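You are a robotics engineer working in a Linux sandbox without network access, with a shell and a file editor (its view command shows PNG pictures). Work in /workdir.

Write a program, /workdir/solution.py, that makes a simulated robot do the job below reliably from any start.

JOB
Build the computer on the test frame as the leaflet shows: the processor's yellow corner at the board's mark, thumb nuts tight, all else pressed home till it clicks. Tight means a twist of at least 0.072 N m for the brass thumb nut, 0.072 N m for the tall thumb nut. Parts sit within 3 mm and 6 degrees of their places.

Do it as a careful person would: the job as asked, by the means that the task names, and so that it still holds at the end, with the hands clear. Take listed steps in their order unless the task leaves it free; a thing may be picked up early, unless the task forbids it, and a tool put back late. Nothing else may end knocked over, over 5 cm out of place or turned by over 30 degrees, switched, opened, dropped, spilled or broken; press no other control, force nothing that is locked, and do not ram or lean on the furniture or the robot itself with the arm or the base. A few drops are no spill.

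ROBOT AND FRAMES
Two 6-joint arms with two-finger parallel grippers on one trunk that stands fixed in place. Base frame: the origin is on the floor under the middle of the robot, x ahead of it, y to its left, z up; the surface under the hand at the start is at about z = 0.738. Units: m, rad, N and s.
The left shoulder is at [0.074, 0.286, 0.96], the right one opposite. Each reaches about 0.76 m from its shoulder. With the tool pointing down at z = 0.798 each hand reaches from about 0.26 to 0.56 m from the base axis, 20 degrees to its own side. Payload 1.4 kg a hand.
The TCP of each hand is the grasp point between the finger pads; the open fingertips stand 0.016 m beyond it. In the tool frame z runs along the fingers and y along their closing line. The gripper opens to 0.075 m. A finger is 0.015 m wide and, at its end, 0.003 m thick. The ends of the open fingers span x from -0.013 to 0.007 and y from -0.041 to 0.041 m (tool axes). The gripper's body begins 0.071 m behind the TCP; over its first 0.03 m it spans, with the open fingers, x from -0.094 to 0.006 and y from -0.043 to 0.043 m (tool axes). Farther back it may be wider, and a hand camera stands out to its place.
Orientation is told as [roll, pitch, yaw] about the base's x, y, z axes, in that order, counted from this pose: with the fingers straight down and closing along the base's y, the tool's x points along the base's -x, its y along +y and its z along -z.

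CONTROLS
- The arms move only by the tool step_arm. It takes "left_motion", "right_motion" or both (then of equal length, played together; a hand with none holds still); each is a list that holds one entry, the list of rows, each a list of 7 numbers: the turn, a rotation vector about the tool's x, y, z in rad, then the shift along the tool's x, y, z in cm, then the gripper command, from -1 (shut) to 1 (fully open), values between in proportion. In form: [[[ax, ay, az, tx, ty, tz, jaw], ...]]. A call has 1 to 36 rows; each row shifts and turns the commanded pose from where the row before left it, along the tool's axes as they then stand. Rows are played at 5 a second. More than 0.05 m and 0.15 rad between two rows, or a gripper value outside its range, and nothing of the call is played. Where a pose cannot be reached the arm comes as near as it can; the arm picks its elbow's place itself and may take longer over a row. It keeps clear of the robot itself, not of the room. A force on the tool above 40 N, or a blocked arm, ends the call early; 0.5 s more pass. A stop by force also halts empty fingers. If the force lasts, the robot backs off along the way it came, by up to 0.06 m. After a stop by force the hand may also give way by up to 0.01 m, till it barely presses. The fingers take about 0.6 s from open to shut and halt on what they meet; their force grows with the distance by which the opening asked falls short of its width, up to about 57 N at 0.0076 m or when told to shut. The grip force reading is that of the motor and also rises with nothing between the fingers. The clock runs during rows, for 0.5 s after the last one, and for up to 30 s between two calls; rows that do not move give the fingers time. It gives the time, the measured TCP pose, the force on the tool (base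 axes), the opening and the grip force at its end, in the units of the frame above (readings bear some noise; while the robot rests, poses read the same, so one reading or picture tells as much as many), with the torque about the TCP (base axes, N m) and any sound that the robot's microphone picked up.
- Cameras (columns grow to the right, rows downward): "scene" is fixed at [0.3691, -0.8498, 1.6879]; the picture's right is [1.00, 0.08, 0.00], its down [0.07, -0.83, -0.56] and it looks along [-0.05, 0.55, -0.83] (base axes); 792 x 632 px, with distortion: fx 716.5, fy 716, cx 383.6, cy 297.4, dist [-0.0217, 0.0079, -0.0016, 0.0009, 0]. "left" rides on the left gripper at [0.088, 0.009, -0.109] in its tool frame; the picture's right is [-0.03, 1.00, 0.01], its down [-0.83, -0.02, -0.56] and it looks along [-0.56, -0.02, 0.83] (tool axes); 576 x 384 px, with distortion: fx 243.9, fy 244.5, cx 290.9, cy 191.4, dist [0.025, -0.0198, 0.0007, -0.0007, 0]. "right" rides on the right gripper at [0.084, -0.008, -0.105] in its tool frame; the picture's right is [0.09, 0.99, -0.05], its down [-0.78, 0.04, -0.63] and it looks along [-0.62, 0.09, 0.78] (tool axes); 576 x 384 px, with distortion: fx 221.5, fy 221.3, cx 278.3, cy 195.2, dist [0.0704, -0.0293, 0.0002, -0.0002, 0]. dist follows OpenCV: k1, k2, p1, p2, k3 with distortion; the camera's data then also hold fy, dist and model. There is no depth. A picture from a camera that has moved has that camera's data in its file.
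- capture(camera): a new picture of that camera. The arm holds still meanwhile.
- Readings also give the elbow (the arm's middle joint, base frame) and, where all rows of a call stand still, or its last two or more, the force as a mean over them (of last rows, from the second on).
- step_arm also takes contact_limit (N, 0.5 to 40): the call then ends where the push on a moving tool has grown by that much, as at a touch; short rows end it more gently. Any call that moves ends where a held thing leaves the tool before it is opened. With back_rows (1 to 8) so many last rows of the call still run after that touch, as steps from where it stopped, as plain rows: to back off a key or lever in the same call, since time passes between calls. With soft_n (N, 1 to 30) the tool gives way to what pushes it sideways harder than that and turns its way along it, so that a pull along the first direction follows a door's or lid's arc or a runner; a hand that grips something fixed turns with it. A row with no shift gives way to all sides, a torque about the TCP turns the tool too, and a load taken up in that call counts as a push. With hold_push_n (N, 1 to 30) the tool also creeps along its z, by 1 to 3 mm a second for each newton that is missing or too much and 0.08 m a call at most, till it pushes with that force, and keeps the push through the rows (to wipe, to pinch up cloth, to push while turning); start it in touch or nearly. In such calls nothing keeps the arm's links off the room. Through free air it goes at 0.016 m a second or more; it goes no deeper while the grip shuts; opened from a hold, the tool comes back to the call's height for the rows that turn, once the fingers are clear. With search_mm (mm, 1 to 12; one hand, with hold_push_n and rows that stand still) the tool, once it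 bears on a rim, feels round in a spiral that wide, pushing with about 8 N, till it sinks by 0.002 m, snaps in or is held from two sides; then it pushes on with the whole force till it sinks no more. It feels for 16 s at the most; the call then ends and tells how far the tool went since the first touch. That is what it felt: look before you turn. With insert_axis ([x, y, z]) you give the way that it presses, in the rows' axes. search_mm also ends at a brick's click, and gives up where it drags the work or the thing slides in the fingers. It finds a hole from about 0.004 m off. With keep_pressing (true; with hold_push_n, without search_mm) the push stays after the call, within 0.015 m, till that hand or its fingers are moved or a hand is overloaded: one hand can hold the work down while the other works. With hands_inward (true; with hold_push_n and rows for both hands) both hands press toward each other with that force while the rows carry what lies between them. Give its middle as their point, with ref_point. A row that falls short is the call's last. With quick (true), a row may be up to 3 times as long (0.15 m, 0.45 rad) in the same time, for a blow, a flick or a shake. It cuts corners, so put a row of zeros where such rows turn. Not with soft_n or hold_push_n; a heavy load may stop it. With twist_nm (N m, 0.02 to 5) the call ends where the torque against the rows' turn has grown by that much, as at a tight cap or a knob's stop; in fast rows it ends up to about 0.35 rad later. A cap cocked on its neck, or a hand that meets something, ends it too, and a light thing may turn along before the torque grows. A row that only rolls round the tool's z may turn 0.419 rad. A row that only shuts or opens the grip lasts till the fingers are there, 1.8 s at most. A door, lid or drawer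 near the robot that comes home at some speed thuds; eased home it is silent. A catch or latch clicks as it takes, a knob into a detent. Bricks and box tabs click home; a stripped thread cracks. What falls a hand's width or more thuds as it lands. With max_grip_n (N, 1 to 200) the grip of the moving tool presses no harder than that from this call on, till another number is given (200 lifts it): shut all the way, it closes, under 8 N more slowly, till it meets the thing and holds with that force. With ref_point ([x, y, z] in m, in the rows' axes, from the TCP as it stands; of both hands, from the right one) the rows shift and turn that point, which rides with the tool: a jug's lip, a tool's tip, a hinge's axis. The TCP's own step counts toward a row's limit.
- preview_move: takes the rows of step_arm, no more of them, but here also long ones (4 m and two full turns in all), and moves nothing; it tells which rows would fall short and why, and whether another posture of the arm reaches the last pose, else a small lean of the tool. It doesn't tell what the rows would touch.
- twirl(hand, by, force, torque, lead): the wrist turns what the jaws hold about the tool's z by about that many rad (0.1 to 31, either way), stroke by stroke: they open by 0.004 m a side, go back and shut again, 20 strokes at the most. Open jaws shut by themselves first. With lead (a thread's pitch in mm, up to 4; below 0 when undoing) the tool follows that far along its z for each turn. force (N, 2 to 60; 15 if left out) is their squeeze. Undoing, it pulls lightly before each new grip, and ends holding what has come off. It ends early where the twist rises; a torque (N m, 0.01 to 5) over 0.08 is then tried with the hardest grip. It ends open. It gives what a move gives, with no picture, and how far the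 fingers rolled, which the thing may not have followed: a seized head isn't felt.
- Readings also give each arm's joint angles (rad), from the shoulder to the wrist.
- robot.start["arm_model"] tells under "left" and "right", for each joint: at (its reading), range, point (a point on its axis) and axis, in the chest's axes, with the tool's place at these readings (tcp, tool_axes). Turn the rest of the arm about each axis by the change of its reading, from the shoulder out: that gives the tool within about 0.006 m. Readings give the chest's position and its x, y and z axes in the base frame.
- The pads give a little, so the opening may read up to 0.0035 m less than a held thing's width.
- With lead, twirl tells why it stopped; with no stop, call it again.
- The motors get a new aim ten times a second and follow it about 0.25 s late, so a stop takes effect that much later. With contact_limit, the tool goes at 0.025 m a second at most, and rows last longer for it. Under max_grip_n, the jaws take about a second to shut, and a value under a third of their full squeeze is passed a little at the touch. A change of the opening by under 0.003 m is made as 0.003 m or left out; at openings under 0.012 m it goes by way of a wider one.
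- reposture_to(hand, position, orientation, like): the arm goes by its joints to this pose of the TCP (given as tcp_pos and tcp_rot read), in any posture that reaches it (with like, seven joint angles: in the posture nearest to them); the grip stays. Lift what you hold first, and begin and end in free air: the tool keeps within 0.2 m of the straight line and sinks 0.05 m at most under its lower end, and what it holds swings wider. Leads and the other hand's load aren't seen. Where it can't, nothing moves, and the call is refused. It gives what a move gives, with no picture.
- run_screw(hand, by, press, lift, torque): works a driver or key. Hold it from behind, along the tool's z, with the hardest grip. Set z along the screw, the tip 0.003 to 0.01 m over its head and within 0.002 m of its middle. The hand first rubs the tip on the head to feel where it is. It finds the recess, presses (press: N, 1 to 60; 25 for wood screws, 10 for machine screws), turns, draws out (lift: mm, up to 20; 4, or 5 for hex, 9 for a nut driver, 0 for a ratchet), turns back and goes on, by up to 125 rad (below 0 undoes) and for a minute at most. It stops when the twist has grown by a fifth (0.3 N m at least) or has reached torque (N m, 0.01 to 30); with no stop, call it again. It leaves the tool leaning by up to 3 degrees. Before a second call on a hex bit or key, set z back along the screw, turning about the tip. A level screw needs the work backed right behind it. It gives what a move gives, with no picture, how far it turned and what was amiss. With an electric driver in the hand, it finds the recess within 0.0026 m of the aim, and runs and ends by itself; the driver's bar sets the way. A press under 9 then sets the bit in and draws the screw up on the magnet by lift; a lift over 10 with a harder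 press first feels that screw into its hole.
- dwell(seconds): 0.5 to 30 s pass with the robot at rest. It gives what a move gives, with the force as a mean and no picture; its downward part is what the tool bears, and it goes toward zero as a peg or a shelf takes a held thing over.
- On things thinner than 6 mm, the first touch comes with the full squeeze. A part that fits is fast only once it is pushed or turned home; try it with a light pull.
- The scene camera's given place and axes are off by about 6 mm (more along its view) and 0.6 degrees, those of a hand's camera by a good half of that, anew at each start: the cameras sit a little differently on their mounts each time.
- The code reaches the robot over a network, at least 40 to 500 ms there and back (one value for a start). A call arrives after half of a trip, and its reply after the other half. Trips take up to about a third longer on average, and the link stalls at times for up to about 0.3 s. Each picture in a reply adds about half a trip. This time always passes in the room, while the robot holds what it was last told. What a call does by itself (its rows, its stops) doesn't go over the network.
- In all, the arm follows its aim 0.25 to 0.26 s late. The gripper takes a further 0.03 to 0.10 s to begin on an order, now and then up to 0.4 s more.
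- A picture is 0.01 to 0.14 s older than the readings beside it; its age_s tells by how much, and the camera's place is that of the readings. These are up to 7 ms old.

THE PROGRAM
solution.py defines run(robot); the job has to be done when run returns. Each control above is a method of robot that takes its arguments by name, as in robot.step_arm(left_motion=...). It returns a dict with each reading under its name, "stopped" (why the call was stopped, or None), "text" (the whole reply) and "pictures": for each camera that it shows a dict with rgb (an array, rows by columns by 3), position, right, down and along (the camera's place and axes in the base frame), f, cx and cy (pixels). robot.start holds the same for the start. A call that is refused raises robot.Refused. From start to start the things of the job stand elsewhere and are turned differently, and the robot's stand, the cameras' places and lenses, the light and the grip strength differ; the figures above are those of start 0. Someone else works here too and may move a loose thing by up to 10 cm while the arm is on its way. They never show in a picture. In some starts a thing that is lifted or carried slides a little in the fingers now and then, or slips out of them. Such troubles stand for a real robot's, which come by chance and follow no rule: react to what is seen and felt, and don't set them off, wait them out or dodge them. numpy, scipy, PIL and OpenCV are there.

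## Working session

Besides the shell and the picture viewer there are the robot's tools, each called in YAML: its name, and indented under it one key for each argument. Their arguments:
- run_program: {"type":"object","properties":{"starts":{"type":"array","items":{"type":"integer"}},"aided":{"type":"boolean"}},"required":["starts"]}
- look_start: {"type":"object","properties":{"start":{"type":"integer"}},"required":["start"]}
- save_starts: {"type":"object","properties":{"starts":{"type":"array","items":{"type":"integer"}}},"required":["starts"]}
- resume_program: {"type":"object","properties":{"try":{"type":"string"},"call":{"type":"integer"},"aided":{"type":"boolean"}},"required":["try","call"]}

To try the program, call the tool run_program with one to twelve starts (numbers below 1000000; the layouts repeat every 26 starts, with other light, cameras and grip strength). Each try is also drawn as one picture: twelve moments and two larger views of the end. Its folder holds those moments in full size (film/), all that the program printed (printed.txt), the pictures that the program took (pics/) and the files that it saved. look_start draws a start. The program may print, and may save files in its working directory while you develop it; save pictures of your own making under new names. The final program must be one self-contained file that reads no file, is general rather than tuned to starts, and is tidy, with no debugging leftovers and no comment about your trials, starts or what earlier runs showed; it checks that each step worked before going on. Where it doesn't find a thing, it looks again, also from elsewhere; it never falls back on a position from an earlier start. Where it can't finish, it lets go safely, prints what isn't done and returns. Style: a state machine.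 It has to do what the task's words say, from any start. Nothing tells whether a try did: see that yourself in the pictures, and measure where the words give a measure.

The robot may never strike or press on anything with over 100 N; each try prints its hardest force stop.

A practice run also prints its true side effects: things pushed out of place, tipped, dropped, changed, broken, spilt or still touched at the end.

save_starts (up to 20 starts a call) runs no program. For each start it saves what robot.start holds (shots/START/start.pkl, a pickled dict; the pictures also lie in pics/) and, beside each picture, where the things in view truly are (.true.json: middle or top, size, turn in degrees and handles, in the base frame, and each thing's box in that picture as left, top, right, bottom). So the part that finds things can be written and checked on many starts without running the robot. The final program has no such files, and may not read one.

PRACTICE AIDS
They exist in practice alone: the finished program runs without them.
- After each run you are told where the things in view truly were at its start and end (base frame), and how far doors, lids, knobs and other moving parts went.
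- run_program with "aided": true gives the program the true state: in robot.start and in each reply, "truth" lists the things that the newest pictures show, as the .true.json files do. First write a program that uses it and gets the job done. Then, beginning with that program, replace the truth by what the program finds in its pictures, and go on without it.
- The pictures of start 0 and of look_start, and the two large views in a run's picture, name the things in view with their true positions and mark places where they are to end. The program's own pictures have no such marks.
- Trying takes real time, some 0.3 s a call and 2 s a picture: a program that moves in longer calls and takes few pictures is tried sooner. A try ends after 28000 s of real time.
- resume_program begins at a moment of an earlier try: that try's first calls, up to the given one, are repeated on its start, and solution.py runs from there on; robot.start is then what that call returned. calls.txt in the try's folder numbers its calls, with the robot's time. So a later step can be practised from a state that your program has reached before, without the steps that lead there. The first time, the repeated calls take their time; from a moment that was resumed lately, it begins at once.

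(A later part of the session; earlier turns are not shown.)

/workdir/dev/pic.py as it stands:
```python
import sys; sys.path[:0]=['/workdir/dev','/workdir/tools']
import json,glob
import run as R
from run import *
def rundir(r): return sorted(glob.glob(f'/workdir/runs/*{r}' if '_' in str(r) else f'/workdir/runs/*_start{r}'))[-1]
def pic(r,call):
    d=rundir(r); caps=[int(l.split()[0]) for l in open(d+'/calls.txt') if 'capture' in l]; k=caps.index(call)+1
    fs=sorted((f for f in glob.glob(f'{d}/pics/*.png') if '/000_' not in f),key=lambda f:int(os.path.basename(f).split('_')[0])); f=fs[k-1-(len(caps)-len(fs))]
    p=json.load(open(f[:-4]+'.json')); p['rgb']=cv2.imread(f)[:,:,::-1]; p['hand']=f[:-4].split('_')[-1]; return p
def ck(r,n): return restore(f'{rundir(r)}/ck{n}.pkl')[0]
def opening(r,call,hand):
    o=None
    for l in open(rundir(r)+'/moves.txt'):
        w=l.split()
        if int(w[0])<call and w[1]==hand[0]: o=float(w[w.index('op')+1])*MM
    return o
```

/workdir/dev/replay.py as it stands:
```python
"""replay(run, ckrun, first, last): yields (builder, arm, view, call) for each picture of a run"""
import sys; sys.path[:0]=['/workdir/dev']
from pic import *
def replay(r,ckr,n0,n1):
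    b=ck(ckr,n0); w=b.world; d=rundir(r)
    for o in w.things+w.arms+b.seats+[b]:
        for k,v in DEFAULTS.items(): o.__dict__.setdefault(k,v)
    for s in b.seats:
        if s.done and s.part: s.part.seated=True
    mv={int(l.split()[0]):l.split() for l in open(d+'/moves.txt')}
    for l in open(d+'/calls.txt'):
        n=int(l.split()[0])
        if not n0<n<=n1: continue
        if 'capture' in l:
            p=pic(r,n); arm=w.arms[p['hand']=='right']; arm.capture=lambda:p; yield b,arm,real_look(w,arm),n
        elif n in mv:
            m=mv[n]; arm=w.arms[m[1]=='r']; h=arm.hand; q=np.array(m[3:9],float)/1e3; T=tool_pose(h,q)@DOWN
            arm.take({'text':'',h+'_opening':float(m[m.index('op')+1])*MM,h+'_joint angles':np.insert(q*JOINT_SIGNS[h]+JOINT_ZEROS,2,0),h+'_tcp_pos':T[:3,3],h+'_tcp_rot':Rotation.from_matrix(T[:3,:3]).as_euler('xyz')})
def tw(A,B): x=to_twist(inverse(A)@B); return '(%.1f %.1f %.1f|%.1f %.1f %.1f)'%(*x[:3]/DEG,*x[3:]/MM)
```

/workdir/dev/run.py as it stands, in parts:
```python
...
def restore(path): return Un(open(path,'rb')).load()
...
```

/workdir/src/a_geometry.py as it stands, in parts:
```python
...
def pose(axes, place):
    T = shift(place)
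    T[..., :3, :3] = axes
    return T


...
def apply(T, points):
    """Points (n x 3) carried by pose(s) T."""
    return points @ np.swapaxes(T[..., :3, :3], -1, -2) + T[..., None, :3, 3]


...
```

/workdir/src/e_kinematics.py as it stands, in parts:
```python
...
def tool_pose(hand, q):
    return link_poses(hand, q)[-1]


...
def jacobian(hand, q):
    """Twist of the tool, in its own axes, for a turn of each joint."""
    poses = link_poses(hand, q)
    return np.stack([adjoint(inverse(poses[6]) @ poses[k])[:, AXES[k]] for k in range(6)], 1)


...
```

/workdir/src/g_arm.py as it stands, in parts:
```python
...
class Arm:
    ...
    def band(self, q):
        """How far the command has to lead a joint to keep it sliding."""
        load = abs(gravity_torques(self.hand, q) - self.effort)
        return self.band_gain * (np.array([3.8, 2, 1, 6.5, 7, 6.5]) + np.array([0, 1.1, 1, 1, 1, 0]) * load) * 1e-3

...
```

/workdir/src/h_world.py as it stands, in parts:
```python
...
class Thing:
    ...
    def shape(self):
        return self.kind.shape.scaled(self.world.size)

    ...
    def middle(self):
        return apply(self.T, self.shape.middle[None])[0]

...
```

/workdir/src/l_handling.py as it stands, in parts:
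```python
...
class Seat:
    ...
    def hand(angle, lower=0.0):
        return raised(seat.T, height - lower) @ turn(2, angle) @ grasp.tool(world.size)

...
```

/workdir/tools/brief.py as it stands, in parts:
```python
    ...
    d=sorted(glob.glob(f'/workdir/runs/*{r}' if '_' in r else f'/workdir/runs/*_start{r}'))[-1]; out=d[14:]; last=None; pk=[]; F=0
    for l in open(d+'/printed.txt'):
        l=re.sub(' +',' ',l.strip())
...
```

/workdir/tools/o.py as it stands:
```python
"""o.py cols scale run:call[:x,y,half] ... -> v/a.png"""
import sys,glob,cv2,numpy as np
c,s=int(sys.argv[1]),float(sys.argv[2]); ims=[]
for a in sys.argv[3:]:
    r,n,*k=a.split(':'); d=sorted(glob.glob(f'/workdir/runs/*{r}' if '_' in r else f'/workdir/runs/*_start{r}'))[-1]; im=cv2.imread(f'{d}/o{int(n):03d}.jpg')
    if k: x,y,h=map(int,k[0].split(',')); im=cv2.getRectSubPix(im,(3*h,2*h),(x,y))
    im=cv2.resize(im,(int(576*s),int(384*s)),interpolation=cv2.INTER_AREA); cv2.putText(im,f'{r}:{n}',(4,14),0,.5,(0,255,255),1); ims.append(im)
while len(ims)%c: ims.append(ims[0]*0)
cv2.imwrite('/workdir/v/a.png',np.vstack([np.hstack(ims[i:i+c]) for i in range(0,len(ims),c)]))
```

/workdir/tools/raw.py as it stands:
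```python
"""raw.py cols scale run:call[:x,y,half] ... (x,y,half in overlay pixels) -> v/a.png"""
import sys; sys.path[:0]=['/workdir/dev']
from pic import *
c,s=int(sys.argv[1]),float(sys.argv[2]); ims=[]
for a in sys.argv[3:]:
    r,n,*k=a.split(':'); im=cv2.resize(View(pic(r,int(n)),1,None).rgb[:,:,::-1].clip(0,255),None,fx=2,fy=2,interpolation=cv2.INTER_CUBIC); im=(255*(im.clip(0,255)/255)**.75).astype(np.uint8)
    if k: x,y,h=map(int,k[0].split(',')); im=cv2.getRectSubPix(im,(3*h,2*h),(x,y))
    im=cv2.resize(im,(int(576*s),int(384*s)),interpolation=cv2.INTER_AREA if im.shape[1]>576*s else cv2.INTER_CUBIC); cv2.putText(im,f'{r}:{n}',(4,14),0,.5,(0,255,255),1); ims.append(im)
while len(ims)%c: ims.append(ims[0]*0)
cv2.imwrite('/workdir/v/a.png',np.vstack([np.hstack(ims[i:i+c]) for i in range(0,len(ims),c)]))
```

View /workdir/v/a.png

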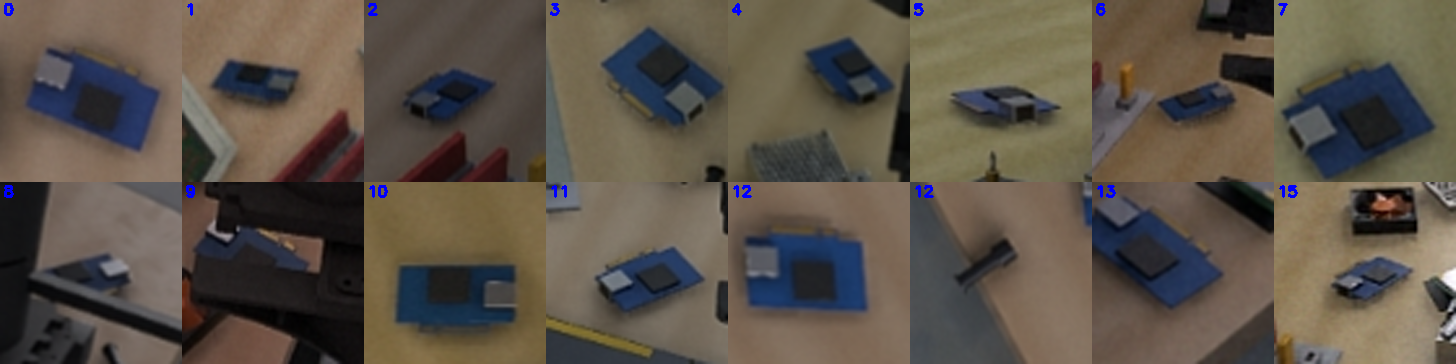

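```bash
cd /workdir && cat > /tmp/t9.py <<'E'
import sys; sys.path[:0]=['/workdir/dev']
from replay import *
run='045_start11'; F0=None
for b,arm,view,n in replay(run,run,66,78):
    w=b.world; F,B=w.things[:2]
    if F0 is None: F0=F.T.copy(); B0=B.pose.T.copy(); print(F.middle)
    o=[tw(b.seat.T,B.T)]
    for t in (F,B): real_track(w,view,t); o.append(tw(b.seat.T,B.T)+' L%.0f'%w.last[0].length)
    print(n,*o,'\n     frame',tw(F0,F.T),'in hand',tw(B0,B.pose.T))
E
python /tmp/t9.py; python tools/raw.py 3 0.8 11:69:560,70,70 11:71:560,70,70 11:74:560,70,70; cp v/a.png v/b.png;  python tools/o.py 3 0.8 11:69:560,70,70 11:71:560,70,70 11:74:560,70,70; python -c "
import cv2,numpy as np; cv2.imwrite('v/a.png',np.vstack([cv2.imread('v/b.png'),cv2.imread('v/a.png')]))"
```

```text
[ 0.461  -0.0717  0.7533]
69 (0.1 -1.8 -0.4|7.3 1.9 16.1) (0.1 -1.8 -0.4|7.4 1.4 15.9) L242 (0.1 -1.8 -0.4|7.4 1.4 15.9) L2129 
     frame (0.0 -0.0 0.0|-0.0 0.1 -0.1) in hand (0.0 -0.0 0.0|-0.0 -0.0 -0.0)
71 (-0.7 -1.4 -0.1|6.6 -1.9 12.6) (-0.7 -1.4 -0.1|8.6 -0.1 12.2) L257 (-0.7 -1.4 -0.1|8.6 -0.1 12.2) L2107 
     frame (0.0 -0.0 -0.0|-1.9 -1.7 0.1) in hand (0.0 -0.0 0.0|-0.0 -0.0 -0.0)
74 (-1.2 -1.6 0.2|10.1 0.6 9.3) (-1.2 -1.6 -0.0|7.6 0.1 9.8) L277 (-1.2 -1.9 0.1|7.9 0.2 9.7) L2119 
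     frame (0.0 -0.0 0.2|0.0 -1.9 0.0) in hand (0.0 -0.4 0.1|0.2 0.0 -0.1)
77 (-0.2 -2.4 -0.1|8.4 1.3 6.6) (-0.2 -2.3 -0.0|7.5 0.8 7.2) L281 (-0.1 -2.7 0.1|7.8 0.8 7.3) L2084 
     frame (0.0 -0.0 0.2|0.2 -1.9 0.1) in hand (0.1 -0.7 0.2|0.6 0.1 -0.0)
```

View /workdir/v/a.png

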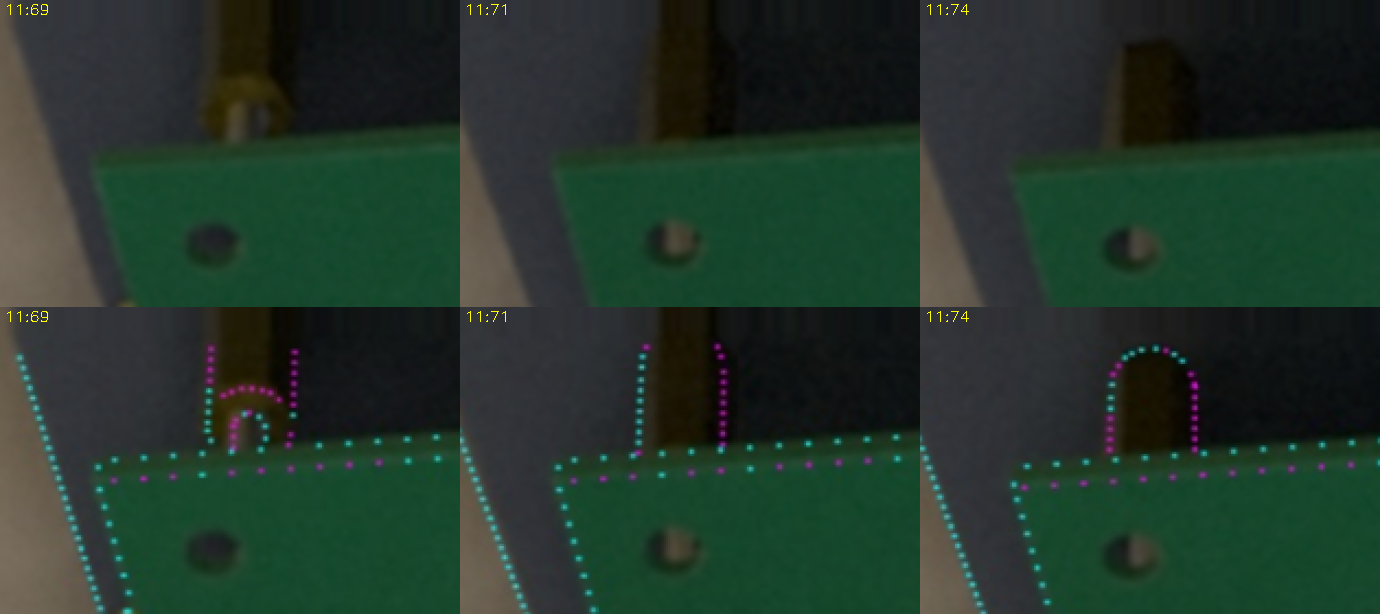

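```bash
cd /workdir && cat > /tmp/t10.py <<'E'
import sys; sys.path[:0]=['/workdir/dev']
from replay import *
import re
res=collections.defaultdict(list)
for d in sorted(glob.glob('runs/03[0-3]*')+glob.glob('runs/045*')):
    t=open(d+'/printed.txt').read()
    if not os.path.exists(d+'/moves.txt'): continue
    mv=[l.replace('|','').split() for l in open(d+'/moves.txt')]
    for m in re.finditer(r'@(\d+) [^\n]*INSERT ([a-z ]+)\n((?:[^@][^\n]*\n)+)',t):
        n=int(m.group(1)); caps=[int(x) for x in re.findall(r'#(\d+)',m.group(3))]
        if len(caps)<2: continue
        try: b=restore(f'{d}/ck{n}.pkl')[0]
        except Exception: continue
        th=b.thing; arm=th.parent
        if not isinstance(arm,Arm): continue
        rows=[r for r in mv if r[1]==arm.hand[0]]
        for c in caps[:2]:
            k=max(i for i,r in enumerate(rows) if int(r[0])<c); r=rows[k]; q=np.array(r[3:9],float)/1e3; lag=np.array(r[10:16],float)/1e3
            T=tool_pose(arm.hand,q); p=apply(T@th.pose.T,th.shape.middle[None])[0]
            e=jacobian(arm.hand,q).T@(np.array([np.cross(p-T[:3,3],UP),UP])@T[:3,:3]).ravel()/STIFFNESS; s=arm.band(q)
            res[th.kind.name].append(((e/s)@(lag/s),(e/s)@(e/s)))
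for k,v in res.items(): v=np.array(v); print(k,len(v),'%.2f N'%(v[:,0].sum()/v[:,1].sum()),'+-%.2f'%(np.std(v[:,0]/v[:,1])/len(v)**.5))
E
python /tmp/t10.py
```

```text
mainboard 20 2.76 N +-0.28
processor 36 -0.05 N +-0.49
storage module 10 0.23 N +-0.21
heat sink 8 1.03 N +-0.27
cooling fan 12 -1.29 N +-0.69
fan guard 12 0.22 N +-0.30
memory module 16 -0.27 N +-0.90
boot stick 8 -0.09 N +-0.31
network card 4 0.40 N +-0.19
brass thumb nut 20 0.90 N +-0.41
tall thumb nut 4 0.49 N +-0.38
```

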